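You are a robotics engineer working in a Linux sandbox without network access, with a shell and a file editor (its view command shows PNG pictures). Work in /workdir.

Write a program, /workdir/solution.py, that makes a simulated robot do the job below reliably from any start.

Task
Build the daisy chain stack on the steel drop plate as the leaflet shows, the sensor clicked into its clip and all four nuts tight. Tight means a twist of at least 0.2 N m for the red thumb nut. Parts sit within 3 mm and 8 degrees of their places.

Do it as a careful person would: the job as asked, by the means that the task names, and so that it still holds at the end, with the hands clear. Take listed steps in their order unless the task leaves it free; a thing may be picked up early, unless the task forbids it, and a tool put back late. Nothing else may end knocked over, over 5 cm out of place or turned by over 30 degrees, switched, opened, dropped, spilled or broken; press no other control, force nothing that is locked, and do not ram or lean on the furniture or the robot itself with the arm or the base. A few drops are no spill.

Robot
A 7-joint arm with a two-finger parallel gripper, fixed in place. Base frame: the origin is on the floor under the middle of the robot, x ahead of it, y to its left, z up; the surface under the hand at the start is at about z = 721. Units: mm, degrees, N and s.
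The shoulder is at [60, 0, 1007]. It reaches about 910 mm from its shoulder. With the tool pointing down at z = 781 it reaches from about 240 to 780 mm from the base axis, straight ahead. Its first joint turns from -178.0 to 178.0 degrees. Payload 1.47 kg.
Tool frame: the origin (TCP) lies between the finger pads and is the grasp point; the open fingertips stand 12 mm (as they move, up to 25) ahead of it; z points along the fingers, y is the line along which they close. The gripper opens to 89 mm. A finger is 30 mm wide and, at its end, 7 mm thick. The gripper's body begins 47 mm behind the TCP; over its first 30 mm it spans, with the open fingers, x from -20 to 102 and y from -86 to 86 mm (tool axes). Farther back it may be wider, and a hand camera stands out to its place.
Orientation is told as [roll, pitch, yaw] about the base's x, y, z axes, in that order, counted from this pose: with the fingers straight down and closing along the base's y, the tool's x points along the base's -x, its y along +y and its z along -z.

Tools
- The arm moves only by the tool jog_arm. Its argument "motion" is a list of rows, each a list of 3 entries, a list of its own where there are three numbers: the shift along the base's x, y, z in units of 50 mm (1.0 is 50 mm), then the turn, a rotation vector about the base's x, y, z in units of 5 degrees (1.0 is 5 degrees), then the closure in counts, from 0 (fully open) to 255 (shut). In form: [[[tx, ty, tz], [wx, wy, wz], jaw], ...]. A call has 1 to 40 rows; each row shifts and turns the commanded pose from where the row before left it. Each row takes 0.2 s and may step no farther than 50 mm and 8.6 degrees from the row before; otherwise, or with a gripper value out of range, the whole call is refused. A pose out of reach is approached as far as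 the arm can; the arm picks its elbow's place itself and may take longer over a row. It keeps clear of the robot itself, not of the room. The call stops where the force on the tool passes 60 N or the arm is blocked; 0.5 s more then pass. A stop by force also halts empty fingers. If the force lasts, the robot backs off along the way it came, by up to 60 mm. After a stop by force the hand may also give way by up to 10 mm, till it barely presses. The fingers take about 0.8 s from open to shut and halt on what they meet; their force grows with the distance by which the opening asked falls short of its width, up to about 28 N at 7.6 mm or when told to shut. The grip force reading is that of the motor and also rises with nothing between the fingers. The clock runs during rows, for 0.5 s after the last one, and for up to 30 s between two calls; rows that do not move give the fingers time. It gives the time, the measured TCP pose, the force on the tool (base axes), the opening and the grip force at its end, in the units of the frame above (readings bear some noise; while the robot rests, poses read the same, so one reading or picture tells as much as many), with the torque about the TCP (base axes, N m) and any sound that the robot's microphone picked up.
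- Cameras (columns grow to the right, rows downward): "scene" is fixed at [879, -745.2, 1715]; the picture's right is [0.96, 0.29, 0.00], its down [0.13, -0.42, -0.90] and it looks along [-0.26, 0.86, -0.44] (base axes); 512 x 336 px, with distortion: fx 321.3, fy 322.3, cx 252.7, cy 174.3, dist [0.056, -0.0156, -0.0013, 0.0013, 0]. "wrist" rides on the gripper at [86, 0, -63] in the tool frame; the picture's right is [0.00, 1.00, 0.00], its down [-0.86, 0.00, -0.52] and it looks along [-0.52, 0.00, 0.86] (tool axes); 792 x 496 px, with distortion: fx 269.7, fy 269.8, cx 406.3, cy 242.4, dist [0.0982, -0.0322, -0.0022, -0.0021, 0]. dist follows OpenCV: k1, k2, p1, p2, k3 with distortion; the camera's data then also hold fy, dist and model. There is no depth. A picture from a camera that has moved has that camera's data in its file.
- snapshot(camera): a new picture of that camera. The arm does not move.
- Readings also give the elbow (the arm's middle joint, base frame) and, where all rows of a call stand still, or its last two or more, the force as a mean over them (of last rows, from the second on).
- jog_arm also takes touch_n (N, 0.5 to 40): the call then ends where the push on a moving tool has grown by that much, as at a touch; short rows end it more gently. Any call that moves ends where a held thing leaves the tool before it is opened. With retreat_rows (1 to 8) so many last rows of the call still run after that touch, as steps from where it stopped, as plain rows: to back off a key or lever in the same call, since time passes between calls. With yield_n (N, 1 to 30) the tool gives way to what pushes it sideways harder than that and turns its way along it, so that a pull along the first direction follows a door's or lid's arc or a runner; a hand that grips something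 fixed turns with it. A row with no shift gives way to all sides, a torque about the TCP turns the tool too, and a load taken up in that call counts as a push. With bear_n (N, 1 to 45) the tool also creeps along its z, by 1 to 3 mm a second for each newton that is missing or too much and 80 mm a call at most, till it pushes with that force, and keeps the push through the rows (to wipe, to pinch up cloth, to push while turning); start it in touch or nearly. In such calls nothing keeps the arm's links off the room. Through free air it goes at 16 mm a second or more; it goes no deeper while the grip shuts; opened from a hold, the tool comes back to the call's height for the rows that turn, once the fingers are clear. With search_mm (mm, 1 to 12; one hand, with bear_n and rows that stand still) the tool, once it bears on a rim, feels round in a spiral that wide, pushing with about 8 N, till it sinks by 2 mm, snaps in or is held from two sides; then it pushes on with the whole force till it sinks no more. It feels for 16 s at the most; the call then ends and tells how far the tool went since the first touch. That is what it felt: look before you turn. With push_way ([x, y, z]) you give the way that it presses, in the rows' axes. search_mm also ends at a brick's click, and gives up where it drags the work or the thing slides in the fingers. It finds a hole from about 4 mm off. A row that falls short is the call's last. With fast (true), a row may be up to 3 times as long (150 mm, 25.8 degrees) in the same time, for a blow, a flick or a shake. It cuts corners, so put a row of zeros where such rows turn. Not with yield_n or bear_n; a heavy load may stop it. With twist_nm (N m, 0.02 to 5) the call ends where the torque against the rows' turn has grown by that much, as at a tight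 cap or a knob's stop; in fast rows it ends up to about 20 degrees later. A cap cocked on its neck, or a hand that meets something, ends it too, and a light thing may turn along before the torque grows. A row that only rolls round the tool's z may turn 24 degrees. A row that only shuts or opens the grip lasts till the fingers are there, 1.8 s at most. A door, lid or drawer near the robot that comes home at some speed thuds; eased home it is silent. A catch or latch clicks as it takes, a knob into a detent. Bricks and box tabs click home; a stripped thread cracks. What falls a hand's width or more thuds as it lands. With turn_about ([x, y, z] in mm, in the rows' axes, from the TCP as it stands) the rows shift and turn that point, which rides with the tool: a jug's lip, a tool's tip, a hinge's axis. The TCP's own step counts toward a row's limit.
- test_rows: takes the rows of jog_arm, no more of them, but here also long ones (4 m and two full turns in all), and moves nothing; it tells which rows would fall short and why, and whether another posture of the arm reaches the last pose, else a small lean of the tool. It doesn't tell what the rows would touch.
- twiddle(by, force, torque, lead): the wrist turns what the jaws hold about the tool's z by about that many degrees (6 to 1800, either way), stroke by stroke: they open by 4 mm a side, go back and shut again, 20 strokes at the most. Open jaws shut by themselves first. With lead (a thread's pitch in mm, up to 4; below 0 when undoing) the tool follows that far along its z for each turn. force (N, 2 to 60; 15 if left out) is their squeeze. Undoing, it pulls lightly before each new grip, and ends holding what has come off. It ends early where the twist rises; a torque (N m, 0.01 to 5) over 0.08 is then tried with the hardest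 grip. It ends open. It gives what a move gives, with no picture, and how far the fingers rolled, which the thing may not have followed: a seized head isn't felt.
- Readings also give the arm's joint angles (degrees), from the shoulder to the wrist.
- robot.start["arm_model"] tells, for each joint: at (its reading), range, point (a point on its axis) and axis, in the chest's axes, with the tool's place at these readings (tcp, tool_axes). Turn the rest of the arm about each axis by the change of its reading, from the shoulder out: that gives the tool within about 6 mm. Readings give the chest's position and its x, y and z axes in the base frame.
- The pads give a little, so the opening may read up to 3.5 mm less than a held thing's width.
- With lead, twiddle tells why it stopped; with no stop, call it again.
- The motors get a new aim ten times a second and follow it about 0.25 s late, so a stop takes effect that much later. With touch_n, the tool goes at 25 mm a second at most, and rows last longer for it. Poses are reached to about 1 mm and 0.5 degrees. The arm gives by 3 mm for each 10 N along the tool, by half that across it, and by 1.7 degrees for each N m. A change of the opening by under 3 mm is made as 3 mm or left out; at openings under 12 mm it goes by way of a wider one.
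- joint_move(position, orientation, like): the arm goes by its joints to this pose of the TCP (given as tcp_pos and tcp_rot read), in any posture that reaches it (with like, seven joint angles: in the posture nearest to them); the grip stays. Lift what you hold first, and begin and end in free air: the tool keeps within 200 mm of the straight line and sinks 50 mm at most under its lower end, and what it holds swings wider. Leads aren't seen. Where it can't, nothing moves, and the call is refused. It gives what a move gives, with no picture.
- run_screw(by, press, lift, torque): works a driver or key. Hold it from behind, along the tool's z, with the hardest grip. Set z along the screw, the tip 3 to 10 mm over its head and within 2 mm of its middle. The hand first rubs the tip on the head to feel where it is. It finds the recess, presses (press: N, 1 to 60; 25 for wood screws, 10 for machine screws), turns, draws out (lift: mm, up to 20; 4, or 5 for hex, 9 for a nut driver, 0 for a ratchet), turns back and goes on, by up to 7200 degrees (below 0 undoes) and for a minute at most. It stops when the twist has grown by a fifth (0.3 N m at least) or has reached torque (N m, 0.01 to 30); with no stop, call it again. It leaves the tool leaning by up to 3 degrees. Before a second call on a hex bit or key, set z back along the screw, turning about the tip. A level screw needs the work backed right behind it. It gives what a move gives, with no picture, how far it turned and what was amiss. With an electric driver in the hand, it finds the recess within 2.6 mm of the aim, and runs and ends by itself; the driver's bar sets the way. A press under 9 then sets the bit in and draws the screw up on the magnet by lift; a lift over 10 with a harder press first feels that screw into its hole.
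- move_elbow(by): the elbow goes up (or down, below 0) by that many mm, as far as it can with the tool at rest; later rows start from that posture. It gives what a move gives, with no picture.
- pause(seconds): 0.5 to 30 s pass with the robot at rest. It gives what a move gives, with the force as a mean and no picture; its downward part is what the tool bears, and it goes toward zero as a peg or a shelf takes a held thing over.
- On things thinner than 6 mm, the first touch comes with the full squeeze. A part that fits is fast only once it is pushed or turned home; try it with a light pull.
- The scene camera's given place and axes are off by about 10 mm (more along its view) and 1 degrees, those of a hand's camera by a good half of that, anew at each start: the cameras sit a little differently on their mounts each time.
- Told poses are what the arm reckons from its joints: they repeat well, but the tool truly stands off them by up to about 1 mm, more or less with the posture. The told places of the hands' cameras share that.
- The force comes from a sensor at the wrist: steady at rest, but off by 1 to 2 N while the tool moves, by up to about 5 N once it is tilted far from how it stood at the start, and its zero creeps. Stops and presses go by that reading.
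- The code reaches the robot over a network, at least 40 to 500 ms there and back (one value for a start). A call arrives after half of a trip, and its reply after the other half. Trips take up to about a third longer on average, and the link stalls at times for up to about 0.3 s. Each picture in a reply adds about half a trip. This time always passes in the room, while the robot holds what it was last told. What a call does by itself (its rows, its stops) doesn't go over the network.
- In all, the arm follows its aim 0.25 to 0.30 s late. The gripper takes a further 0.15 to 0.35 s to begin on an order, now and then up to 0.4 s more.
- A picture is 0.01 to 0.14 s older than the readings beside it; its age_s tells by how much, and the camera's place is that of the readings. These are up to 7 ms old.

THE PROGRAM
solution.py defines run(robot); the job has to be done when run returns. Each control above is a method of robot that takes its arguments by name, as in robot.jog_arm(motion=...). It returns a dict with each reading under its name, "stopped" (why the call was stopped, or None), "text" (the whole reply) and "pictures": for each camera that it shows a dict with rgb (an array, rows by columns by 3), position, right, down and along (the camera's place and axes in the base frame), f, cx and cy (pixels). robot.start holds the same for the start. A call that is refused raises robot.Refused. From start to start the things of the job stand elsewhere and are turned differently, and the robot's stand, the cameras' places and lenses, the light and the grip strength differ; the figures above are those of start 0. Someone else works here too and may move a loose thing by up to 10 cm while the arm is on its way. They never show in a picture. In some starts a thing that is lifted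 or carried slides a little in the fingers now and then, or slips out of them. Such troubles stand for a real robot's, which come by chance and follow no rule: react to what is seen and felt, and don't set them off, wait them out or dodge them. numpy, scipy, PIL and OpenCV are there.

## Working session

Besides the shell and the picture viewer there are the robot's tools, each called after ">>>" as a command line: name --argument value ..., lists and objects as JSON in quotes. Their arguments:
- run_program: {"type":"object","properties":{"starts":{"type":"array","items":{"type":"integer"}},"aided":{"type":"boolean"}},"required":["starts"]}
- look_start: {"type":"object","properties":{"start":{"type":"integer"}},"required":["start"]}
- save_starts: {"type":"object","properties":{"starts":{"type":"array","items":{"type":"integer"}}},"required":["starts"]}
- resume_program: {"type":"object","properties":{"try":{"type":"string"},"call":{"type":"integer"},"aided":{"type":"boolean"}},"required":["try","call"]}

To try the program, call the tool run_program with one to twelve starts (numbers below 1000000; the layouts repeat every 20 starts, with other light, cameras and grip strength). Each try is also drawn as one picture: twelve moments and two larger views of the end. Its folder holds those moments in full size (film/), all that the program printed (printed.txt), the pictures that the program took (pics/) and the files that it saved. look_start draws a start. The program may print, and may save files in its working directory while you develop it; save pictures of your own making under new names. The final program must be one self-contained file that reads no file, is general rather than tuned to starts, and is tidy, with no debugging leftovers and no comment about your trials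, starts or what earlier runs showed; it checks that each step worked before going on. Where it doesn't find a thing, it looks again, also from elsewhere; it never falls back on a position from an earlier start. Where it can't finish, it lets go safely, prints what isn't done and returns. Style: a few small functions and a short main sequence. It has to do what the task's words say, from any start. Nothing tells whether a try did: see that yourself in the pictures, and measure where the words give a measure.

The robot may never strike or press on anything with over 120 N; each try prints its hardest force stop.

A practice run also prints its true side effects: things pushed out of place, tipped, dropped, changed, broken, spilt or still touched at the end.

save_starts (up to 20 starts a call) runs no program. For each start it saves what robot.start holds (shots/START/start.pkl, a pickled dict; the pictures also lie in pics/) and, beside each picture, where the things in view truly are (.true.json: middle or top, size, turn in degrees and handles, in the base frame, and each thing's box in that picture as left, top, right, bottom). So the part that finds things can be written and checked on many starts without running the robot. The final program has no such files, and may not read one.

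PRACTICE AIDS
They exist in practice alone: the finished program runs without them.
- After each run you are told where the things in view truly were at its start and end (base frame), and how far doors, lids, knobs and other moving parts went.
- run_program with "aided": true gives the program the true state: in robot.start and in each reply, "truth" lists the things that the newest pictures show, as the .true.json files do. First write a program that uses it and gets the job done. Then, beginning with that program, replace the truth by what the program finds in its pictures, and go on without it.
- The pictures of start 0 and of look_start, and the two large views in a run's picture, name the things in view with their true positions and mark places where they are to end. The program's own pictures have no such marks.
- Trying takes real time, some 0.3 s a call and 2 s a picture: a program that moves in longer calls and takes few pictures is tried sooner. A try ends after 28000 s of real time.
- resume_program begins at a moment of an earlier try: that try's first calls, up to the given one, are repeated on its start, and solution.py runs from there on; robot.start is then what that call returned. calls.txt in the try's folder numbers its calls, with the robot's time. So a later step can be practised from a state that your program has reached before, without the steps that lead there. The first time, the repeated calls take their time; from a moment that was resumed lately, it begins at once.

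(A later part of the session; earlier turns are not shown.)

>>> run_program --starts '[0,3,6,10]' --aided true

```text
start 0: the program ran to its end; ended at 142 s after 108 calls; force stops 0; side effects: none; picture: runs/003_start0/film.png
truly, at the start (base frame, mm): long brass spacer middle [501.0, 48.0, 733.0], turned -11.0 degrees; short silver spacer middle [384.0, 263.0, 727.0], turned -134.0 degrees; long brass spacer middle [672.0, 185.0, 733.0], turned 96.0 degrees; short silver spacer middle [521.0, 422.0, 727.0], turned 19.0 degrees; long brass spacer middle [669.0, 334.0, 733.0], turned 76.0 degrees; short silver spacer middle [505.0, 367.0, 727.0], turned 122.0 degrees; long brass spacer middle [390.0, 141.0, 733.0], turned -80.0 degrees; green daisy chain board middle [160.0, 468.0, 729.0], turned -82.0 degrees; blue daisy chain board middle [278.0, 623.0, 729.0], turned 11.0 degrees; red thumb nut middle [523.0, 319.0, 735.0], turned 55.0 degrees; red thumb nut middle [264.0, 258.0, 729.0], turned -124.0 degrees; red thumb nut middle [336.0, 230.0, 729.0], turned 4.0 degrees; red thumb nut middle [568.0, 243.0, 735.0], turned -75.0 degrees; purple shock sensor middle [404.0, 525.0, 729.0], turned -177.0 degrees; steel drop plate middle [360.0, 387.0, 751.0], turned -43.0 degrees
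truly, at the end (base frame, mm): long brass spacer middle [501.0, 48.0, 733.0], turned -11.0 degrees; short silver spacer middle [384.0, 263.0, 727.0], turned -134.0 degrees; long brass spacer middle [672.0, 185.0, 733.0], turned 96.0 degrees; short silver spacer middle [521.0, 422.0, 727.0], turned 19.0 degrees; short silver spacer middle [505.0, 367.0, 727.0], turned 122.0 degrees; long brass spacer middle [390.0, 141.0, 733.0], turned -80.0 degrees; green daisy chain board middle [160.0, 468.0, 729.0], turned -82.0 degrees; blue daisy chain board middle [278.0, 623.0, 729.0], turned 11.0 degrees; red thumb nut middle [523.0, 319.0, 735.0], turned 55.0 degrees; red thumb nut middle [264.0, 258.0, 729.0], turned -124.0 degrees; red thumb nut middle [336.0, 230.0, 729.0], turned 4.0 degrees; red thumb nut middle [568.0, 243.0, 735.0], turned -75.0 degrees; purple shock sensor middle [404.0, 525.0, 729.0], turned -177.0 degrees; steel drop plate middle [360.0, 387.0, 751.0], turned -43.0 degrees; daisy chain stack leaflet middle [585.0, 604.0, 854.0], turned -45.0 degrees
ow 9: the force on the tool changed by as much as was asked; the commanded pose now lies on the row's line, as far along as the tool got
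above 131.7 [346.7, 399.8, 765.9] [0.1, -0.5, 137.2] F [-0.2, -0.1, -0.2] T [0.0, -0.02, 0.0] w 36.9 0.1 J [20.4, 27.8, 33.9, 122.6, -25.0, 36.5, 114.5] None {}
touch150 134.3 [346.8, 400.1, 759.7] [0.0, -0.3, 137.1] F [-0.4, 0.2, 0.6] T [-0.07, -0.05, -0.01] w 36.9 0.2 J [21.3, 28.6, 33.0, 122.5, -25.9, 35.8, 115.4] stopped in row 10: the force on the tool changed by as much as was asked; the commanded pose now lies on the row's line, as far along as the tool got {'stopped in row 10': "the force on the tool changed by as much as was asked; the commanded pose now lies on the row's line, as far along as the tool got"}
time: 134.3
tcp_pos: [346.8, 400.1, 759.7]
tcp_rot: [0.0, -0.3, 137.1]
force: [-0.4, 0.2, 0.6]
torque: [-0.07, -0.05, -0.01]
grip_width: 36.9
finger_force: 0.2
joint angles: [21.3, 28.6, 33.0, 122.5, -25.9, 35.8, 115.4]
elbow: [215.9, 91.1, 1243.1]
joints allow a turn about the tool's z of: [110.0, -310.0]
chest position: [-0.0, -0.1, 1007.0]
chest axes: [[1.0, 0.0, 0.0], [0.0, 1.0, 0.0], [0.0, 0.0, 1.0]]
stopped in row 10: the force on the tool changed by as much as was asked; the commanded pose now lies on the row's line, as far along as the tool got
above 137.2 [346.6, 400.0, 766.4] [0.0, -0.3, 137.2] F [0.0, 0.3, -0.1] T [-0.05, 0.02, 0.0] w 46.7 0.0 J [20.8, 27.6, 33.6, 122.6, -25.1, 36.5, 114.7] None {}
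touch120 139.7 [347.0, 400.2, 758.8] [0.0, -0.2, 137.1] F [-0.4, 0.4, 0.6] T [-0.06, -0.05, 0.0] w 46.7 0.1 J [21.6, 28.7, 32.6, 122.5, -25.9, 35.6, 115.4] stopped in row 10: the force on the tool changed by as much as was asked; the commanded pose now lies on the row's line, as far along as the tool got {'stopped in row 10': "the force on the tool changed by as much as was asked; the commanded pose now lies on the row's line, as far along as the tool got"}
time: 139.7
tcp_pos: [347.0, 400.2, 758.8]
tcp_rot: [0.0, -0.2, 137.1]
force: [-0.4, 0.4, 0.6]
torque: [-0.06, -0.05, 0.0]
grip_width: 46.7
finger_force: 0.1
joint angles: [21.6, 28.7, 32.6, 122.5, -25.9, 35.6, 115.4]
elbow: [216.1, 91.9, 1243.0]
joints allow a turn about the tool's z of: [110.0, -320.0]
chest position: [-0.0, -0.1, 1007.0]
chest axes: [[1.0, 0.0, 0.0], [0.0, 1.0, 0.0], [0.0, 0.0, 1.0]]
stopped in row 10: the force on the tool changed by as much as was asked; the commanded pose now lies on the row's line, as far along as the tool got

start 3: the program ran to its end; ended at 179 s after 104 calls; force stops 0; side effects: none; picture: runs/003_start3/film.png
truly, at the start (base frame, mm): short silver spacer middle [439.0, 235.0, 725.0], turned 90.0 degrees; long brass spacer middle [289.0, 306.0, 725.0], turned 82.0 degrees; short silver spacer middle [474.0, 283.0, 725.0], turned -164.0 degrees; long brass spacer middle [509.0, 165.0, 725.0], turned 148.0 degrees; short silver spacer middle [545.0, 545.0, 719.0], turned -126.0 degrees; long brass spacer middle [548.0, 354.0, 731.0], turned -165.0 degrees; short silver spacer middle [605.0, 302.0, 719.0], turned 132.0 degrees; long brass spacer middle [722.0, 396.0, 725.0], turned -71.0 degrees; green daisy chain board middle [129.0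, 594.0, 721.0], turned 35.0 degrees; blue daisy chain board middle [221.0, 460.0, 721.0], turned -72.0 degrees; red thumb nut middle [442.0, 608.0, 720.0], turned 99.0 degrees; red thumb nut middle [508.0, 391.0, 727.0], turned 71.0 degrees; red thumb nut middle [344.0, 401.0, 720.0], turned -128.0 degrees; red thumb nut middle [369.0, 240.0, 720.0], turned 174.0 degrees; purple shock sensor middle [273.0, 752.0, 721.0], turned -167.0 degrees; steel drop plate middle [354.0, 511.0, 743.0], turned -47.0 degrees
truly, at the end (base frame, mm): short silver spacer middle [439.0, 235.0, 725.0], turned 90.0 degrees; long brass spacer middle [289.0, 306.0, 725.0], turned 82.0 degrees; short silver spacer middle [474.0, 283.0, 725.0], turned -164.0 degrees; long brass spacer middle [509.0, 165.0, 725.0], turned 148.0 degrees; short silver spacer middle [545.0, 545.0, 719.0], turned -126.0 degrees; long brass spacer middle [548.0, 354.0, 731.0], turned -165.0 degrees; short silver spacer middle [605.0, 302.0, 719.0], turned 132.0 degrees; long brass spacer middle [722.0, 396.0, 725.0], turned -71.0 degrees; green daisy chain board middle [129.0, 594.0, 721.0], turned 35.0 degrees; blue daisy chain board middle [221.0, 460.0, 721.0], turned -72.0 degrees; red thumb nut middle [442.0, 608.0, 720.0], turned 99.0 degrees; red thumb nut middle [508.0, 391.0, 727.0], turned 71.0 degrees; red thumb nut middle [344.0, 401.0, 720.0], turned -128.0 degrees; red thumb nut middle [369.0, 240.0, 720.0], turned 174.0 degrees; steel drop plate middle [354.0, 511.0, 743.0], turned -47.0 degrees; daisy chain stack leaflet middle [633.0, 699.0, 845.0], turned -42.0 degrees
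 in row 10: the force on the tool changed by as much as was asked; the commanded pose now lies on the row's line, as far along as the tool got
above 166.2 [341.5, 524.4, 758.3] [0.2, -0.2, 133.0] F [-0.6, 0.0, -0.1] T [0.0, -0.08, -0.01] w 36.7 0.1 J [45.7, 41.4, 18.8, 96.3, -17.1, 45.3, 119.3] None {}
touch150 169.2 [342.1, 524.2, 751.3] [-0.2, 0.0, 133.0] F [-0.2, -0.1, 0.4] T [-0.02, 0.01, 0.0] w 36.7 0.0 J [46.2, 42.0, 18.2, 96.6, -17.6, 44.1, 119.7] stopped in row 10: the force on the tool changed by as much as was asked; the commanded pose now lies on the row's line, as far along as the tool got {'stopped in row 10': "the force on the tool changed by as much as was asked; the commanded pose now lies on the row's line, as far along as the tool got"}
time: 169.2
tcp_pos: [342.1, 524.2, 751.3]
tcp_rot: [-0.2, 0.0, 133.0]
force: [-0.2, -0.1, 0.4]
torque: [-0.02, 0.01, 0.0]
grip_width: 36.7
finger_force: 0.0
joint angles: [46.2, 42.0, 18.2, 96.6, -17.6, 44.1, 119.7]
elbow: [209.0, 179.0, 1192.0]
joints allow a turn about the tool's z of: [100.0, -320.0]
chest position: [-0.0, 0.1, 1007.0]
chest axes: [[1.0, 0.0, 0.0], [0.0, 1.0, 0.0], [0.0, 0.0, 1.0]]
stopped in row 10: the force on the tool changed by as much as was asked; the commanded pose now lies on the row's line, as far along as the tool got
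above 173.2 [342.0, 524.2, 758.4] [-0.4, 0.0, 133.0] F [-0.3, -0.4, 0.0] T [0.05, -0.02, 0.0] w 46.9 0.1 J [46.1, 41.0, 18.4, 96.9, -17.4, 44.5, 119.6] None {}
touch120 176.4 [341.7, 524.3, 750.1] [0.1, -0.2, 133.0] F [-0.4, -0.1, 0.3] T [-0.01, -0.05, 0.0] w 46.9 0.0 J [46.1, 42.1, 18.2, 96.4, -17.2, 44.2, 119.4] stopped in row 11: the force on the tool changed by as much as was asked; the commanded pose now lies on the row's line, as far along as the tool got {'stopped in row 11': "the force on the tool changed by as much as was asked; the commanded pose now lies on the row's line, as far along as the tool got"}
time: 176.4
tcp_pos: [341.7, 524.3, 750.1]
tcp_rot: [0.1, -0.2, 133.0]
force: [-0.4, -0.1, 0.3]
torque: [-0.01, -0.05, 0.0]
grip_width: 46.9
finger_force: 0.0
joint angles: [46.1, 42.1, 18.2, 96.4, -17.2, 44.2, 119.4]
elbow: [209.9, 180.0, 1191.0]
joints allow a turn about the tool's z of: [100.0, -320.0]
chest position: [-0.0, 0.1, 1007.0]
chest axes: [[1.0, 0.0, 0.0], [0.0, 1.0, 0.0], [0.0, 0.0, 1.0]]
stopped in row 11: the force on the tool changed by as much as was asked; the commanded pose now lies on the row's line, as far along as the tool got

start 6: the program ran to its end; ended at 151 s after 108 calls; force stops 0; side effects: none; picture: runs/003_start6/film.png
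truly, at the start (base frame, mm): short silver spacer middle [704.0, -23.0, 733.0], turned -159.0 degrees; long brass spacer middle [620.0, 376.0, 739.0], turned 113.0 degrees; short silver spacer middle [579.0, -78.0, 733.0], turned -21.0 degrees; long brass spacer middle [489.0, 108.0, 739.0], turned -177.0 degrees; short silver spacer middle [388.0, 238.0, 733.0], turned 12.0 degrees; long brass spacer middle [316.0, -6.0, 739.0], turned 146.0 degrees; short silver spacer middle [615.0, 47.0, 739.0], turned 73.0 degrees; long brass spacer middle [378.0, 325.0, 739.0], turned -148.0 degrees; green daisy chain board middle [322.0, 437.0, 736.0], turned -112.0 degrees; blue daisy chain board middle [553.0, 470.0, 736.0], turned -178.0 degrees; red thumb nut middle [639.0, 217.0, 735.0], turned 7.0 degrees; red thumb nut middle [468.0, -109.0, 735.0], turned 18.0 degrees; red thumb nut middle [482.0, 26.0, 741.0], turned -144.0 degrees; red thumb nut middle [323.0, 146.0, 735.0], turned 140.0 degrees; purple shock sensor middle [637.0, 324.0, 735.0], turned 24.0 degrees; red banana plug middle [538.0, -189.0, 733.0], turned -84.0 degrees
truly, at the end (base frame, mm): long brass spacer middle [620.0, 376.0, 739.0], turned 113.0 degrees; long brass spacer middle [489.0, 108.0, 739.0], turned -177.0 degrees; short silver spacer middle [388.0, 238.0, 733.0], turned 12.0 degrees; long brass spacer middle [316.0, -6.0, 739.0], turned 146.0 degrees; long brass spacer middle [378.0, 325.0, 739.0], turned -148.0 degrees; green daisy chain board middle [322.0, 437.0, 736.0], turned -112.0 degrees; blue daisy chain board middle [553.0, 470.0, 736.0], turned -178.0 degrees; red thumb nut middle [639.0, 217.0, 735.0], turned 7.0 degrees; red thumb nut middle [468.0, -109.0,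 735.0], turned 18.0 degrees; red thumb nut middle [482.0, 26.0, 741.0], turned -144.0 degrees; red thumb nut middle [323.0, 146.0, 735.0], turned 140.0 degrees; purple shock sensor middle [637.0, 324.0, 735.0], turned 24.0 degrees; steel drop plate middle [472.0, 231.0, 758.0], turned -84.0 degrees; daisy chain stack leaflet middle [803.0, 319.0, 860.0], turned -91.0 degrees
d in row 8: the force on the tool changed by as much as was asked; the commanded pose now lies on the row's line, as far along as the tool got
above 141.2 [470.1, 248.7, 772.0] [0.1, 0.0, 96.0] F [0.0, -0.1, -0.1] T [0.03, -0.01, -0.02] w 36.7 0.1 J [-90.3, -39.9, 119.4, 122.9, 49.8, 47.1, 81.1] None {}
touch150 143.4 [470.5, 248.9, 766.0] [0.1, 0.0, 96.0] F [-0.1, 0.0, 0.7] T [0.0, 0.01, -0.02] w 36.7 0.1 J [-91.0, -40.6, 120.3, 122.7, 50.7, 46.7, 80.6] stopped in row 8: the force on the tool changed by as much as was asked; the commanded pose now lies on the row's line, as far along as the tool got {'stopped in row 8': "the force on the tool changed by as much as was asked; the commanded pose now lies on the row's line, as far along as the tool got"}
time: 143.4
tcp_pos: [470.5, 248.9, 766.0]
tcp_rot: [0.1, 0.0, 96.0]
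force: [-0.1, 0.0, 0.7]
torque: [0.0, 0.01, -0.02]
grip_width: 36.7
finger_force: 0.1
joint angles: [-91.0, -40.6, 120.3, 122.7, 50.7, 46.7, 80.6]
elbow: [109.0, 210.0, 1211.8]
joints allow a turn about the tool's z of: [100.0, -280.0]
chest position: [-0.1, -0.2, 1007.0]
chest axes: [[1.0, 0.0, 0.0], [0.0, 1.0, 0.0], [0.0, 0.0, 1.0]]
stopped in row 8: the force on the tool changed by as much as was asked; the commanded pose now lies on the row's line, as far along as the tool got
above 146.6 [469.8, 248.6, 771.7] [0.1, -0.1, 96.0] F [0.0, 0.2, -0.1] T [-0.02, 0.01, -0.01] w 46.8 0.0 J [-90.2, -40.0, 119.2, 123.0, 49.9, 47.2, 81.0] None {}
touch120 149.2 [470.0, 249.6, 764.8] [-0.3, -0.2, 96.0] F [0.0, -0.2, 0.4] T [0.04, 0.0, -0.02] w 46.8 0.0 J [-90.7, -40.7, 120.3, 123.0, 51.3, 46.2, 80.3] stopped in row 10: the force on the tool changed by as much as was asked; the commanded pose now lies on the row's line, as far along as the tool got {'stopped in row 10': "the force on the tool changed by as much as was asked; the commanded pose now lies on the row's line, as far along as the tool got"}
time: 149.2
tcp_pos: [470.0, 249.6, 764.8]
tcp_rot: [-0.3, -0.2, 96.0]
force: [0.0, -0.2, 0.4]
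torque: [0.04, 0.0, -0.02]
grip_width: 46.8
finger_force: 0.0
joint angles: [-90.7, -40.7, 120.3, 123.0, 51.3, 46.2, 80.3]
elbow: [108.0, 211.0, 1212.0]
joints allow a turn about the tool's z of: [100.0, -290.0]
chest position: [-0.1, -0.2, 1007.0]
chest axes: [[1.0, 0.0, 0.0], [0.0, 1.0, 0.0], [0.0, 0.0, 1.0]]
stopped in row 10: the force on the tool changed by as much as was asked; the commanded pose now lies on the row's line, as far along as the tool got

start 10: the program ran to its end; ended at 150 s after 106 calls; force stops 0; side effects: none; picture: runs/003_start10/film.png
truly, at the start (base frame, mm): short silver spacer middle [488.0, 596.0, 718.0], turned 85.0 degrees; long brass spacer middle [347.0, 267.0, 724.0], turned -46.0 degrees; short silver spacer middle [283.0, 419.0, 718.0], turned -164.0 degrees; long brass spacer middle [530.0, 261.0, 730.0], turned 28.0 degrees; short silver spacer middle [371.0, 195.0, 718.0], turned 82.0 degrees; long brass spacer middle [571.0, 408.0, 724.0], turned 174.0 degrees; short silver spacer middle [520.0, 482.0, 718.0], turned -174.0 degrees; long brass spacer middle [677.0, 213.0, 724.0], turned 66.0 degrees; green daisy chain board middle [168.0, 515.0, 720.0], turned -65.0 degrees; red thumb nut middle [664.0, 378.0, 719.0], turned 161.0 degrees; red thumb nut middle [481.0, 49.0, 719.0], turned -162.0 degrees; red thumb nut middle [603.0, 309.0, 725.0], turned 91.0 degrees; red thumb nut middle [466.0, 286.0, 719.0], turned -13.0 degrees; purple shock sensor middle [465.0, 546.0, 720.0], turned 47.0 degrees; red test lead middle [597.0, 32.0, 714.0]; red banana plug middle [664.0, 125.0, 718.0], turned -48.0 degrees
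truly, at the end (base frame, mm): short silver spacer middle [488.0, 596.0, 718.0], turned 85.0 degrees; long brass spacer middle [347.0, 267.0, 724.0], turned -46.0 degrees; short silver spacer middle [283.0, 419.0, 718.0], turned -164.0 degrees; long brass spacer middle [530.0, 261.0, 730.0], turned 28.0 degrees; long brass spacer middle [571.0, 408.0, 724.0], turned 174.0 degrees; short silver spacer middle [520.0, 482.0, 718.0], turned -174.0 degrees; long brass spacer middle [677.0, 213.0, 724.0], turned 66.0 degrees; green daisy chain board middle [168.0, 515.0, 720.0], turned -65.0 degrees; blue daisy chain board middle [379.0, 726.0, 720.0], turned -162.0 degrees; red thumb nut middle [664.0, 378.0, 719.0], turned 161.0 degrees; red thumb nut middle [603.0, 309.0, 725.0], turned 91.0 degrees; purple shock sensor middle [465.0, 546.0, 720.0], turned 47.0 degrees; steel drop plate middle [411.0, 429.0, 742.0], turned -51.0 degrees; daisy chain stack leaflet middle [674.0, 581.0, 845.0], turned -50.0 degrees; red banana plug middle [664.0, 125.0, 718.0], turned -48.0 degrees
ow 9: the force on the tool changed by as much as was asked; the commanded pose now lies on the row's line, as far along as the tool got
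above 138.6 [400.2, 443.3, 756.8] [0.1, -0.2, 129.0] F [-0.5, 0.6, 0.3] T [-0.09, -0.1, -0.01] w 36.9 0.1 J [30.6, 36.8, 23.9, 106.3, -21.2, 41.4, 117.4] None {}
touch150 141.6 [400.2, 443.3, 749.9] [0.1, -0.1, 129.1] F [-0.7, 0.6, 0.9] T [-0.11, -0.13, 0.01] w 36.9 0.0 J [31.0, 37.6, 23.4, 106.2, -21.6, 40.7, 117.6] stopped in row 11: the force on the tool changed by as much as was asked; the commanded pose now lies on the row's line, as far along as the tool got {'stopped in row 11': "the force on the tool changed by as much as was asked; the commanded pose now lies on the row's line, as far along as the tool got"}
time: 141.6
tcp_pos: [400.2, 443.3, 749.9]
tcp_rot: [0.1, -0.1, 129.1]
force: [-0.7, 0.6, 0.9]
torque: [-0.11, -0.13, 0.01]
grip_width: 36.9
finger_force: 0.0
joint angles: [31.0, 37.6, 23.4, 106.2, -21.6, 40.7, 117.6]
elbow: [235.0, 130.1, 1210.1]
joints allow a turn about the tool's z of: [110.0, -320.0]
chest position: [0.1, -0.2, 1007.0]
chest axes: [[1.0, 0.0, 0.0], [0.0, 1.0, 0.0], [0.0, 0.0, 1.0]]
stopped in row 11: the force on the tool changed by as much as was asked; the commanded pose now lies on the row's line, as far along as the tool got
above 145.1 [399.6, 443.5, 756.6] [0.1, -0.2, 129.0] F [-0.2, 0.9, 0.3] T [-0.14, -0.05, 0.0] w 46.8 0.1 J [30.8, 36.7, 23.7, 106.3, -21.0, 41.4, 117.3] None {}
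touch120 148.1 [399.7, 443.5, 748.7] [0.1, -0.1, 129.1] F [-0.7, 0.4, 0.6] T [-0.09, -0.09, 0.0] w 46.8 0.0 J [31.3, 37.7, 23.2, 106.2, -21.5, 40.6, 117.6] stopped in row 11: the force on the tool changed by as much as was asked; the commanded pose now lies on the row's line, as far along as the tool got {'stopped in row 11': "the force on the tool changed by as much as was asked; the commanded pose now lies on the row's line, as far along as the tool got"}
time: 148.1
tcp_pos: [399.7, 443.5, 748.7]
tcp_rot: [0.1, -0.1, 129.1]
force: [-0.7, 0.4, 0.6]
torque: [-0.09, -0.09, 0.0]
grip_width: 46.8
finger_force: 0.0
joint angles: [31.3, 37.7, 23.2, 106.2, -21.5, 40.6, 117.6]
elbow: [234.9, 129.9, 1209.0]
joints allow a turn about the tool's z of: [110.0, -320.0]
chest position: [0.1, -0.2, 1007.0]
chest axes: [[1.0, 0.0, 0.0], [0.0, 1.0, 0.0], [0.0, 0.0, 1.0]]
stopped in row 11: the force on the tool changed by as much as was asked; the commanded pose now lies on the row's line, as far along as the tool got
```

```bash
cd /workdir; ls runs runs/003*; cut -c1-230 runs/003*/printed.txt | grep -vE '^(chest|elbow|joint|tcp_|force|torque|grip_w|finger_f|time)' | tail -n 75
```

```text
runs:
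002_start0
003_start0
003_start10
003_start3
003_start6

runs/003_start0:
calls.txt
film
film.png
pics
printed.txt
shots.pkl
solution.py

runs/003_start10:
calls.txt
film
film.png
pics
printed.txt
shots.pkl
solution.py

runs/003_start3:
calls.txt
film
film.png
pics
printed.txt
shots.pkl
solution.py

runs/003_start6:
calls.txt
film
film.png
pics
printed.txt
shots.pkl
solution.py
stopped in row 9: the force on the tool changed by as much as was asked; the commanded pose now lies on the row's line, as far along as the tool got
above 159.0 [341.9, 524.5, 757.6] [0.4, 0.2, 133.0] F [-0.1, -0.1, -0.2] T [0.01, 0.0, -0.01] w 26.0 0.1 J [45.9, 41.6, 18.7, 95.8, -17.4, 45.9, 119.6] None {}
touch180 161.9 [342.0, 524.2, 752.2] [0.1, -0.2, 133.0] F [-0.5, -0.2, 0.4] T [0.02, -0.05, -0.01] w 26.0 0.1 J [45.8, 42.1, 18.6, 96.3, -17.4, 44.6, 119.5] stopped in row 10: the force on the tool changed by as much as was asked;
stopped in row 10: the force on the tool changed by as much as was asked; the commanded pose now lies on the row's line, as far along as the tool got
above 166.2 [341.5, 524.4, 758.3] [0.2, -0.2, 133.0] F [-0.6, 0.0, -0.1] T [0.0, -0.08, -0.01] w 36.7 0.1 J [45.7, 41.4, 18.8, 96.3, -17.1, 45.3, 119.3] None {}
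touch150 169.2 [342.1, 524.2, 751.3] [-0.2, 0.0, 133.0] F [-0.2, -0.1, 0.4] T [-0.02, 0.01, 0.0] w 36.7 0.0 J [46.2, 42.0, 18.2, 96.6, -17.6, 44.1, 119.7] stopped in row 10: the force on the tool changed by as much as was asked; t
stopped in row 10: the force on the tool changed by as much as was asked; the commanded pose now lies on the row's line, as far along as the tool got
above 173.2 [342.0, 524.2, 758.4] [-0.4, 0.0, 133.0] F [-0.3, -0.4, 0.0] T [0.05, -0.02, 0.0] w 46.9 0.1 J [46.1, 41.0, 18.4, 96.9, -17.4, 44.5, 119.6] None {}
touch120 176.4 [341.7, 524.3, 750.1] [0.1, -0.2, 133.0] F [-0.4, -0.1, 0.3] T [-0.01, -0.05, 0.0] w 46.9 0.0 J [46.1, 42.1, 18.2, 96.4, -17.2, 44.2, 119.4] stopped in row 11: the force on the tool changed by as much as was asked; 
stopped in row 11: the force on the tool changed by as much as was asked; the commanded pose now lies on the row's line, as far along as the tool got
jm 3.9 [481.2, -159.0, 1020.5] [0.0, 0.0, 159.3] F [0.1, 0.0, -0.1] T [0.01, 0.01, 0.0] w 88.7 0.1 J [-15.0, -5.4, -5.5, 114.0, -0.5, 71.3, 0.4] None {}
s 9.4 [107.5, 538.4, 969.4] [-0.1, 20.0, -95.1] F [0.0, 0.0, 0.0] T [0.01, 0.01, 0.01] w 88.7 0.1 J [17.2, 1.9, 68.1, 122.7, -2.9, 36.6, 2.1] None {}
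s 11.5 [330.7, 468.6, 971.9] [-0.2, 19.9, -120.0] F [0.1, 0.0, -0.1] T [0.01, 0.03, 0.02] w 88.7 0.0 J [5.9, 1.3, 54.2, 122.2, -1.3, 37.2, 0.8] None {}
s 14.3 [501.2, 310.7, 970.9] [0.5, 20.0, -144.9] F [0.5, 0.3, 0.1] T [-0.06, 0.08, -0.01] w 88.7 0.1 J [-5.3, 0.6, 40.7, 122.7, -1.6, 36.9, 1.4] None {}
s 16.3 [592.8, 94.6, 971.6] [-0.4, 20.0, -170.1] F [0.5, 0.1, -0.2] T [0.0, 0.06, -0.02] w 88.7 0.1 J [-16.5, 0.8, 26.6, 122.4, 0.1, 36.9, 0.0] None {}
s 19.2 [420.4, -32.3, 972.2] [0.3, 20.4, 174.9] F [0.4, -0.2, 0.2] T [0.02, 0.04, 0.0] w 88.7 0.1 J [-22.3, -38.2, 16.7, 155.0, 15.9, 42.4, -12.0] None {}
s 21.2 [385.8, 153.7, 971.1] [0.1, 19.6, -155.0] F [0.0, 0.0, 0.0] T [0.01, -0.01, -0.01] w 88.7 0.0 J [-1.3, -40.0, 25.3, 154.1, 24.3, 45.3, -18.2] None {}
s 23.0 [267.6, 294.9, 971.3] [-0.1, 20.0, -124.8] F [0.2, 0.1, -0.1] T [-0.01, 0.0, 0.0] w 88.7 0.0 J [19.5, -43.1, 32.7, 153.6, 33.2, 48.1, -25.6] None {}
s 24.9 [90.8, 359.1, 971.7] [-0.1, 20.2, -95.1] F [0.1, 0.1, 0.0] T [0.0, 0.01, 0.0] w 88.7 0.1 J [39.9, -48.3, 40.5, 152.7, 42.2, 53.0, -32.0] None {}
c 31.6 [474.2, 231.6, 898.4] [0.2, -0.1, 51.0] F [0.1, 0.1, 0.1] T [0.0, 0.01, -0.01] w 88.7 0.0 J [-78.2, -21.9, 102.2, 121.2, 26.1, 56.8, 138.9] None {}
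c 34.9 [463.5, 315.5, 876.4] [-0.1, 30.0, 95.8] F [0.3, 0.0, 0.0] T [0.0, 0.05, -0.02] w 88.7 0.1 J [-88.7, -43.2, 123.0, 94.6, 10.1, 76.4, 117.8] None {}
c 38.4 [494.4, 213.2, 895.6] [-0.4, -10.2, 141.2] F [0.1, -0.1, 0.2] T [0.03, 0.0, -0.02] w 88.7 0.0 J [-109.3, -16.6, 127.9, 114.8, 24.9, 62.5, 44.9] None {}
c 40.7 [426.7, 226.0, 893.0] [0.4, 15.3, -174.1] F [0.1, 0.2, 0.1] T [-0.01, 0.03, 0.0] w 88.7 0.0 J [-98.1, 13.4, 131.9, 143.4, -30.5, 35.7, 51.1] None {}
c 42.9 [490.9, 254.9, 897.1] [-0.5, -10.3, -129.1] F [0.2, 0.4, 0.0] T [-0.06, 0.01, 0.0] w 88.7 0.0 J [-102.8, -26.2, 127.5, 104.5, 17.8, 69.8, -32.7] None {}
c 45.6 [480.9, 144.8, 875.5] [0.5, 30.0, -83.7] F [0.2, 0.2, -0.2] T [-0.01, 0.03, 0.01] w 88.7 0.1 J [-114.9, -6.7, 120.8, 131.7, 45.7, 54.6, -120.7] None {}
c 48.0 [471.9, 231.1, 898.5] [-0.2, 0.2, -39.1] F [0.1, -0.3, -0.1] T [0.06, -0.01, 0.0] w 88.7 0.1 J [-97.8, -8.9, 125.5, 122.3, 9.2, 53.1, -118.5] None {}
p 55.3 [462.4, -35.4, 839.8] [0.1, -0.3, 94.8] F [0.2, 0.3, 0.2] T [-0.04, 0.03, -0.01] w 88.7 0.0 J [-113.5, 1.6, 108.3, 140.7, -1.9, 40.0, 81.4] None {}
p 58.5 [650.8, -63.1, 838.2] [0.2, 0.5, 11.5] F [0.5, 0.1, -0.5] T [0.0, 0.07, 0.0] w 88.7 0.1 J [-143.4, -48.1, 122.8, 92.1, 43.6, 65.2, 136.9] None {}
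p 60.4 [773.4, -1.0, 838.8] [-0.2, -0.2, 17.6] F [0.7, -0.3, -0.1] T [0.06, 0.09, 0.0] w 88.7 0.0 J [-164.9, -70.1, 132.2, 38.3, 44.6, 82.5, 150.0] None {}
p 64.2 [292.4, 63.5, 838.8] [-0.1, 0.1, 108.8] F [0.1, 0.4, 0.1] T [-0.06, 0.01, 0.0] w 88.7 0.1 J [-130.7, 44.2, 139.4, 169.8, -35.1, 52.2, 112.1] None {}
p 66.2 [453.6, 93.2, 839.5] [0.1, -0.3, 113.7] F [0.2, 0.1, -0.2] T [-0.02, 0.02, -0.01] w 88.7 0.0 J [-97.5, 1.1, 110.7, 140.7, -1.1, 39.8, 80.4] None {}
p 69.5 [681.4, 76.6, 838.3] [0.2, 0.0, 24.9] F [0.3, -0.4, -0.4] T [0.05, 0.02, -0.02] w 88.7 0.1 J [-135.3, -53.0, 124.1, 82.6, 45.4, 68.7, 137.8] None {}
p 73.3 [447.4, 169.8, 840.4] [-0.3, 0.1, 124.1] F [-0.3, 0.5, 0.5] T [-0.04, -0.05, -0.01] w 88.7 0.1 J [-93.1, -5.3, 116.8, 137.1, 7.3, 40.4, 74.1] None {}
p 76.5 [694.8, 264.2, 839.4] [0.0, 0.0, 40.4] F [0.0, -0.2, 0.0] T [0.04, -0.01, -0.01] w 88.7 0.0 J [-133.2, -63.2, 128.9, 56.9, 45.4, 77.1, 144.5] None {}
p 80.2 [267.7, 194.1, 839.2] [-0.2, 0.0, 139.2] F [-0.1, 0.1, -0.3] T [-0.02, -0.02, -0.01] w 88.7 0.0 J [-89.9, 36.2, 128.3, 161.8, -37.7, 49.2, 112.1] None {}
p 84.7 [673.7, 375.3, 839.4] [0.5, -0.2, 51.3] F [0.2, -0.1, 0.6] T [0.02, 0.02, 0.0] w 88.7 0.1 J [-142.1, -74.1, 146.3, 23.7, 32.8, 86.0, 153.6] None {'out of reach, approached as far as the arm can': 'row 12 (row 12: the arm is
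p 86.7 [672.6, 378.0, 839.7] [0.5, -0.3, 51.3] F [0.1, 0.1, -0.2] T [0.0, 0.01, 0.0] w 88.7 0.1 J [-142.3, -74.5, 146.9, 22.6, 32.4, 86.3, 154.2] None {'out of reach, approached as far as the arm can': 'row 1 (row 1: the arm is st
p 90.4 [326.4, 279.9, 837.3] [-0.4, 0.0, 146.1] F [0.1, 0.0, -0.5] T [0.0, 0.0, 0.0] w 88.7 0.0 J [-63.1, 10.6, 108.7, 144.6, -15.8, 39.6, 92.1] None {}
p 93.9 [563.9, 511.8, 839.3] [0.3, 0.1, 70.6] F [-0.1, -0.2, -0.2] T [0.05, -0.01, -0.01] w 88.7 0.1 J [-127.2, -77.1, 131.7, 20.2, 46.9, 89.4, 147.2] None {'out of reach, approached as far as the arm can': 'row 11 (row 11: the ar
p 97.4 [311.2, 354.8, 840.3] [-0.3, 0.0, 155.7] F [0.2, 0.2, 0.3] T [-0.03, 0.05, -0.01] w 88.7 0.1 J [-54.4, -14.2, 108.6, 134.1, 20.0, 42.8, 64.1] None {}
p 100.4 [336.6, 508.4, 837.9] [0.4, 0.2, 78.9] F [-0.4, 0.1, -0.2] T [0.0, -0.06, -0.01] w 88.7 0.0 J [-70.9, -48.7, 117.7, 96.6, 47.4, 65.4, 134.1] None {}
err [-1.1 -0.3  0.7] [0.4  0.04 0.1 ]
err [ 0.4  0.  -0.3] [-0.18 -0.22  0.  ]
err [ 0.2 -0.1  0.7] [-0.18 -0.22  0.  ]
err [-0.1  0.7 -0.4] [ 0.3   0.03 -0.  ]
d0.2 106.4 [471.8, 231.7, 836.6] [0.0, -0.3, 96.0] F [0.2, -0.1, 0.0] T [0.03, 0.03, -0.01] w 88.7 0.1 J [-83.5, -31.8, 108.6, 124.1, 39.8, 52.0, 85.1] None {}
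d0.2 107.3 [471.8, 231.7, 836.6] [0.0, -0.3, 96.0] F [0.0, -0.1, 0.0] T [0.03, 0.0, -0.01] w 88.7 0.1 J [-83.5, -31.8, 108.6, 124.1, 39.8, 52.0, 85.1] None {}
d0.2 108.1 [471.8, 231.7, 836.6] [0.0, -0.3, 96.0] F [0.3, -0.1, -0.3] T [0.03, 0.04, -0.02] w 88.7 0.0 J [-83.5, -31.8, 108.6, 124.1, 39.8, 52.0, 85.1] None {}
d-0.5 109.0 [471.8, 231.7, 836.6] [0.0, -0.3, 96.0] F [0.1, -0.1, 0.0] T [0.02, 0.01, -0.01] w 88.7 0.0 J [-83.5, -31.8, 108.6, 124.1, 39.8, 52.0, 85.1] None {}
d0 109.8 [471.8, 231.7, 836.6] [0.0, -0.3, 96.0] F [0.0, 0.0, 0.1] T [0.0, 0.0, -0.02] w 88.7 0.0 J [-83.5, -31.8, 108.6, 124.1, 39.8, 52.0, 85.1] None {'mean force': [0.13, -0.07, -0.03]}
d0 110.7 [471.8, 231.7, 836.6] [0.0, -0.3, 96.0] F [0.0, -0.1, 0.0] T [0.03, 0.0, -0.01] w 88.7 0.1 J [-83.5, -31.8, 108.6, 124.1, 39.8, 52.0, 85.1] None {'mean force': [0.13, -0.04, -0.06]}
d1 111.6 [473.1, 231.4, 836.7] [0.0, -0.3, 96.0] F [0.0, 0.0, 0.1] T [0.01, -0.01, -0.02] w 88.7 0.2 J [-83.9, -31.9, 108.7, 123.9, 39.8, 52.1, 84.9] None {}
d0 112.5 [473.2, 231.3, 836.8] [0.0, -0.3, 96.0] F [-0.1, 0.0, 0.1] T [0.02, -0.03, -0.01] w 88.7 0.1 J [-83.8, -31.9, 108.7, 123.9, 39.8, 52.1, 84.9] None {'mean force': [-0.01, -0.12, 0.03]}
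jaw0 113.3 [473.2, 231.3, 836.8] [0.0, -0.3, 96.0] F [0.0, -0.1, -0.1] T [0.02, 0.0, -0.01] w 88.7 0.1 J [-83.8, -31.9, 108.7, 123.9, 39.8, 52.1, 84.9] None {'mean force': [-0.01, -0.12, 0.05]}
jaw60 115.0 [472.9, 231.5, 836.7] [0.4, -0.2, 96.0] F [-0.1, -0.2, 0.0] T [0.03, -0.02, -0.01] w 68.0 0.0 J [-84.2, -32.1, 108.9, 123.5, 39.7, 52.8, 85.0] None {'mean force': [-0.06, -0.06, -0.01]}
jaw120 116.4 [472.9, 231.5, 836.7] [0.4, -0.2, 96.0] F [-0.2, -0.1, -0.3] T [0.01, -0.03, -0.01] w 46.8 0.0 J [-84.2, -32.1, 108.9, 123.5, 39.7, 52.8, 85.0] None {'mean force': [-0.09, 0.02, -0.03]}
jaw150 117.9 [472.9, 231.5, 836.7] [0.4, -0.2, 96.0] F [-0.1, 0.0, 0.0] T [0.0, -0.02, -0.01] w 36.7 0.0 J [-84.2, -32.1, 108.9, 123.5, 39.7, 52.8, 85.0] None {'mean force': [-0.08, 0.01, 0.01]}
jaw180 119.7 [472.9, 231.5, 836.7] [0.4, -0.2, 96.0] F [-0.1, -0.3, 0.1] T [0.05, -0.02, -0.01] w 26.0 0.1 J [-84.2, -32.1, 108.9, 123.5, 39.6, 52.8, 85.0] None {'mean force': [-0.09, 0.03, 0.0]}
jaw210 121.2 [472.9, 231.5, 836.7] [0.4, -0.2, 96.0] F [0.1, -0.2, -0.1] T [0.03, 0.01, -0.01] w 16.0 0.1 J [-84.2, -32.1, 108.9, 123.5, 39.7, 52.8, 85.0] None {'mean force': [-0.08, 0.03, -0.02]}
jaw255 122.6 [472.9, 231.5, 836.7] [0.4, -0.2, 96.0] F [0.0, 0.0, 0.1] T [0.01, -0.01, -0.01] w 0.0 22.3 J [-84.2, -32.1, 108.9, 123.5, 39.7, 52.8, 85.0] None {'mean force': [-0.1, 0.03, 0.0]}
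above 125.0 [470.3, 248.8, 771.8] [-0.1, 0.0, 95.9] F [0.2, -0.7, 0.6] T [0.07, 0.01, -0.01] w 0.0 22.2 J [-90.5, -39.5, 119.8, 123.1, 49.3, 46.6, 81.6] None {}
touch255 127.3 [470.2, 248.7, 766.0] [-0.1, 0.2, 95.9] F [0.0, -0.1, 0.5] T [0.01, 0.03, -0.02] w 0.0 22.2 J [-91.1, -40.2, 120.6, 122.9, 50.1, 46.1, 81.2] stopped in row 9: the force on the tool changed by as much as was asked; t
stopped in row 9: the force on the tool changed by as much as was asked; the commanded pose now lies on the row's line, as far along as the tool got
above 130.5 [470.1, 249.1, 772.8] [-0.2, 0.2, 96.4] F [-0.2, 0.0, 0.1] T [0.01, -0.05, -0.01] w 16.0 0.0 J [-90.3, -39.5, 119.6, 123.0, 49.1, 46.7, 81.3] None {}
touch210 132.7 [470.2, 249.5, 766.8] [0.3, 0.3, 95.9] F [-0.4, -0.1, 0.7] T [0.03, -0.01, -0.01] w 16.0 0.0 J [-91.1, -40.5, 120.4, 122.4, 49.9, 47.0, 81.4] stopped in row 8: the force on the tool changed by as much as was asked; 
stopped in row 8: the force on the tool changed by as much as was asked; the commanded pose now lies on the row's line, as far along as the tool got
above 135.8 [470.1, 249.8, 772.4] [-0.2, 0.1, 96.0] F [0.1, -0.2, 0.3] T [0.03, 0.0, -0.01] w 26.0 0.1 J [-90.1, -39.8, 119.4, 122.9, 49.5, 46.8, 81.5] None {}
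touch180 138.1 [470.6, 249.7, 766.6] [-0.1, 0.1, 96.0] F [-0.1, 0.1, 0.4] T [-0.01, 0.01, -0.02] w 26.0 0.1 J [-90.9, -40.5, 120.3, 122.8, 50.4, 46.5, 80.9] stopped in row 8: the force on the tool changed by as much as was asked; 
stopped in row 8: the force on the tool changed by as much as was asked; the commanded pose now lies on the row's line, as far along as the tool got
above 141.2 [470.1, 248.7, 772.0] [0.1, 0.0, 96.0] F [0.0, -0.1, -0.1] T [0.03, -0.01, -0.02] w 36.7 0.1 J [-90.3, -39.9, 119.4, 122.9, 49.8, 47.1, 81.1] None {}
touch150 143.4 [470.5, 248.9, 766.0] [0.1, 0.0, 96.0] F [-0.1, 0.0, 0.7] T [0.0, 0.01, -0.02] w 36.7 0.1 J [-91.0, -40.6, 120.3, 122.7, 50.7, 46.7, 80.6] stopped in row 8: the force on the tool changed by as much as was asked; the
stopped in row 8: the force on the tool changed by as much as was asked; the commanded pose now lies on the row's line, as far along as the tool got
above 146.6 [469.8, 248.6, 771.7] [0.1, -0.1, 96.0] F [0.0, 0.2, -0.1] T [-0.02, 0.01, -0.01] w 46.8 0.0 J [-90.2, -40.0, 119.2, 123.0, 49.9, 47.2, 81.0] None {}
touch120 149.2 [470.0, 249.6, 764.8] [-0.3, -0.2, 96.0] F [0.0, -0.2, 0.4] T [0.04, 0.0, -0.02] w 46.8 0.0 J [-90.7, -40.7, 120.3, 123.0, 51.3, 46.2, 80.3] stopped in row 10: the force on the tool changed by as much as was asked; 
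stopped in row 10: the force on the tool changed by as much as was asked; the commanded pose now lies on the row's line, as far along as the tool got
```

```bash
cd /workdir && cat > dev/v0.py <<'E'
import numpy as np, cv2, pickle, sys, time
from scipy.spatial.transform import Rotation as Rot
from scipy.optimize import least_squares
np.set_printoptions(precision=2, suppress=True, linewidth=160)
class View:
    mount = np.zeros(6)
    def __init__(s, pic):
        s.rgb = np.asarray(pic['rgb'])
        A = np.column_stack([pic['right'], pic['down'], pic['along']])
        s.R0 = Rot.from_matrix(A).as_matrix(); s.p0 = np.array(pic['position'], float)
        s.K = np.array([[pic['f'], 0, pic['cx']], [0, pic['fy'], pic['cy']], [0, 0, 1]]); s.dist = np.array(pic['dist'], float)
        s.set(View.mount)
    def set(s, m):
        s.R = s.R0 @ Rot.from_rotvec(m[3:6], degrees=True).as_matrix(); s.p = s.p0 + s.R0 @ m[:3]
    def project(s, P):
        q = (np.asarray(P) - s.p) @ s.R
        z = np.maximum(q[..., 2], 1e-3); x, y = q[..., 0] / z, q[..., 1] / z
        k1, k2, p1, p2, k3 = s.dist; r2 = x * x + y * y
        bad = r2 > 3.3
        r2 = np.minimum(r2, 3.3)
        g = 1 + r2 * (k1 + r2 * (k2 + r2 * k3))
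        u = x * g + 2 * p1 * x * y + p2 * (r2 + 2 * x * x); v = y * g + p1 * (r2 + 2 * y * y) + 2 * p2 * x * y
        out = np.stack([s.K[0, 0] * u + s.K[0, 2], s.K[1, 1] * v + s.K[1, 2]], -1)
        out[bad] = -99
        return out
    def local(s, uv):
        n = cv2.undistortPointsIter(np.asarray(uv, float).reshape(-1, 1, 2), s.K, s.dist, None, None, (3, 30, 1e-6))[:, 0]
        d = np.c_[n, np.ones(len(n))]; return d / np.linalg.norm(d, axis=1, keepdims=True)
    def rays(s, uv): return s.local(uv) @ s.R.T
    def ortho(s, c, half, res, yaw=0):
        g = np.arange(-half, half + 1e-6, res); X, Y = np.meshgrid(g, -g)
        P = np.stack([X, Y, 0 * X], -1) @ Rot.from_euler('z', yaw, degrees=True).as_matrix().T + c
        uv = s.project(P).astype(np.float32)
        return cv2.remap(s.rgb, uv, None, cv2.INTER_CUBIC), uv, P
def load(run): return pickle.load(open(f'/workdir/runs/{run}/shots.pkl', 'rb'))
def truths(S):
    T = {}
    for s in S:
        for t in s['truth'] or []: T[t['name'], tuple(t['centre'])] = t
    return list(T.values())
def feats(v, z):
    c = v.p + v.R[:, 2] * 50; c[2] = z
    h = v.p[2] - z
    im, uv, P = v.ortho(c, 1.25 * h, h / 300)
    g = cv2.cvtColor(im, cv2.COLOR_RGB2GRAY)
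    ok = ((uv > 6) & (uv < [786, 490])).all(-1).astype(np.uint8)
    k, d = cv2.SIFT_create(1500, contrastThreshold=0.015, enable_precise_upscale=True).detectAndCompute(g, ok)
    px = np.array([a.pt for a in k]); W = P[0, 0] + np.c_[px[:, 0], -px[:, 1], 0 * px[:, 0]] * h / 300
    r = (W - v.p) @ v.R
    return r / np.linalg.norm(r, axis=1, keepdims=True), d, W
def matches(V, z):
    F = [feats(v, z) for v in V]; M = []
    for i in range(len(V)):
        for j in range(i):
            for a, b in cv2.BFMatcher().knnMatch(F[i][1], F[j][1], k=2):
                if a.distance < .7 * b.distance: M.append([i, j, *F[i][0][a.queryIdx], *F[j][0][a.trainIdx]])
    return np.array(M)
def meet(V, M, m):
    for v in V: v.set(m)
    R = np.array([v.R for v in V]); p = np.array([v.p for v in V]); i, j = M[:, :2].T.astype(int)
    a = np.einsum('nij,nj->ni', R[i], M[:, 2:5]); b = np.einsum('nij,nj->ni', R[j], M[:, 5:8])
    n = np.cross(a, b); s = np.linalg.norm(n, axis=1); d = p[j] - p[i]
    ta = (np.cross(d, b) * n).sum(1) / s**2; tb = (np.cross(d, a) * n).sum(1) / s**2
    return (d * n).sum(1) / s, (p[i] + a * ta[:, None] + p[j] + b * tb[:, None]) / 2, s, np.minimum(ta, tb), np.hypot(ta, tb)
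def calib(V, z=721):
    M = matches(V, z); m = np.zeros(6)
    gap, P, s, t, rg = meet(V, M, m); M = M[(abs(gap) < 25) & (s > .15) & (t > 60) & (rg < 900)]
    for sc in (3, 1, .3):
        rg = meet(V, M, m)[4]
        r = least_squares(lambda m: meet(V, M, m)[0] * 270 / rg, m, loss='cauchy', f_scale=sc); m = r.x
    gap, P, s, t, rg = meet(V, M, m); e = gap * 270 / rg
    return m, P[abs(e) < .7], e, M
if __name__ == '__main__':
  for run in sys.argv[1:]:
    S = load(run); z0 = [t for t in truths(S) if 'drop' in t['name']][0]['foot_top_z'][0]
    for names in (('survey', 'orbit'), ('orbit',), None):
        t0 = time.time()
        V = [View(s['pic']) for s in S if (s['name'] in names if names else s['name'] not in ('survey', 'orbit') and 'jaw' not in s['name'])]
        m, P, e, M = calib(V)
        h, b = np.histogram(P[:, 2] - z0, np.arange(-4.5, 8, 1))
        print(run, names, m, len(e), 'med', np.median(abs(e)).round(3), h, round(time.time() - t0, 1))
    print(V[0].K.ravel()[[0, 4, 2, 5]], V[0].dist)
E
python3 dev/v0.py 003_start0 003_start3 003_start6 003_start10
```

```text
003_start0 ('survey', 'orbit') [ 0.74  1.26  5.43  0.81  0.27 -0.35] 1314 med 0.339 [  1   2   7  19  75 112 117  69  22  10   7   9] 3.3
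003_start0 ('orbit',) [  0.2  -48.66 250.29  -3.27   7.62 -19.65] 494 med 18.357 [8 0 0 0 2 0 1 6 1 5 0 0] 1.1
003_start0 None [13.37 18.45 -6.8   1.18  0.85 -1.34] 385 med 1.822 [1 0 1 1 1 0 0 0 1 0 0 0] 2.4
[269.7 269.8 406.3 242.4] [ 0.1  -0.03 -0.   -0.    0.  ]
003_start3 ('survey', 'orbit') [ 6.3  -3.86 -0.7   0.49  0.23  0.19] 2319 med 0.215 [  3   8  11  75 296 445 336 110  28  17  15  17] 3.0
003_start3 ('orbit',) [  0.28 -48.26 243.85  -7.8   21.09 -83.11] 795 med 48.725 [0 0 0 4 9 5 0 0 0 0 0 0] 1.2
003_start3 None [  5.56  11.33 -27.54   0.29   0.41   0.22] 375 med 0.531 [0 0 0 0 0 0 0 0 0 0 0 0] 1.9
[269.7 269.8 406.3 242.4] [ 0.1  -0.03 -0.   -0.    0.  ]
003_start6 ('survey', 'orbit') [ 2.53  5.52  6.84  0.42 -0.29  0.45] 1306 med 0.358 [  1   1   8  34 138 149  95  24  17  12   8   3] 3.2
003_start6 ('orbit',) [  0.81 -48.18 243.5  -40.45 -47.66 -32.64] 396 med 63.775 [ 0  0  0  0  2  4 14  0  0  0  0  0] 1.3
003_start6 None [  2.82 -28.13  63.91   0.5   -0.38   0.39] 268 med 3.533 [0 0 0 0 0 0 0 0 0 0 0 0] 2.9
[269.7 269.8 406.3 242.4] [ 0.1  -0.03 -0.   -0.    0.  ]
003_start10 ('survey', 'orbit') [-4.04  0.33 -5.65 -0.1   0.43 -0.45] 1526 med 0.274 [  8  16  17  66 125 128  99  31  21  13  10  10] 3.3
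003_start10 ('orbit',) [   0.18  -48.08  244.27  -57.37   30.32 -108.09] 490 med 50.688 [ 0  9  0 14 12  0  0  0  0  0  0  0] 1.3
003_start10 None [  -2.75   92.72 -158.35    0.01    0.2    -0.43] 461 med 1.673 [0 0 0 0 0 0 0 0 0 0 0 0] 3.1
[269.7 269.8 406.3 242.4] [ 0.1  -0.03 -0.   -0.    0.  ]
```

```bash
cd /workdir && cat > /tmp/a.py <<'E'
import sys; sys.path.insert(0,'dev')
from v0 import *
S=load('003_start0'); View.mount=np.array([ 0.74,1.26,5.43,0.81,0.27,-0.35]); T=truths(S)
g=[t for t in T if 'green' in t['name']][0]
v=View([s for s in S if 'green' in s['name']][0]['pic'])
im,_,_=v.ortho(np.array([*g['centre'][:2],723.]),80,.1,g['yaw'])
im=im[350:1250].copy()
for k in range(-70,80,10):
    cv2.line(im,(800+k*10,0),(800+k*10,25),(255,0,0)); cv2.putText(im,str(k),(803+k*10,20),0,.5,(255,0,0))
for k in range(-40,50,10):
    cv2.line(im,(0,450-k*10),(25,450-k*10),(255,0,0))
cv2.imwrite('/tmp/a.png',im[...,::-1])
ims=[s['pic']['rgb'][...,::-1] for s in S if s['name'] in('survey','orbit','jaw210')]
ims=[cv2.resize(i,None,fx=.5,fy=.5,interpolation=cv2.INTER_AREA) for i in ims]
cv2.imwrite('/tmp/b.png',np.vstack([np.hstack(ims[i:i+4]) for i in range(0,16,4)]))
E
python3 /tmp/a.py
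```

```text
(no output)
```

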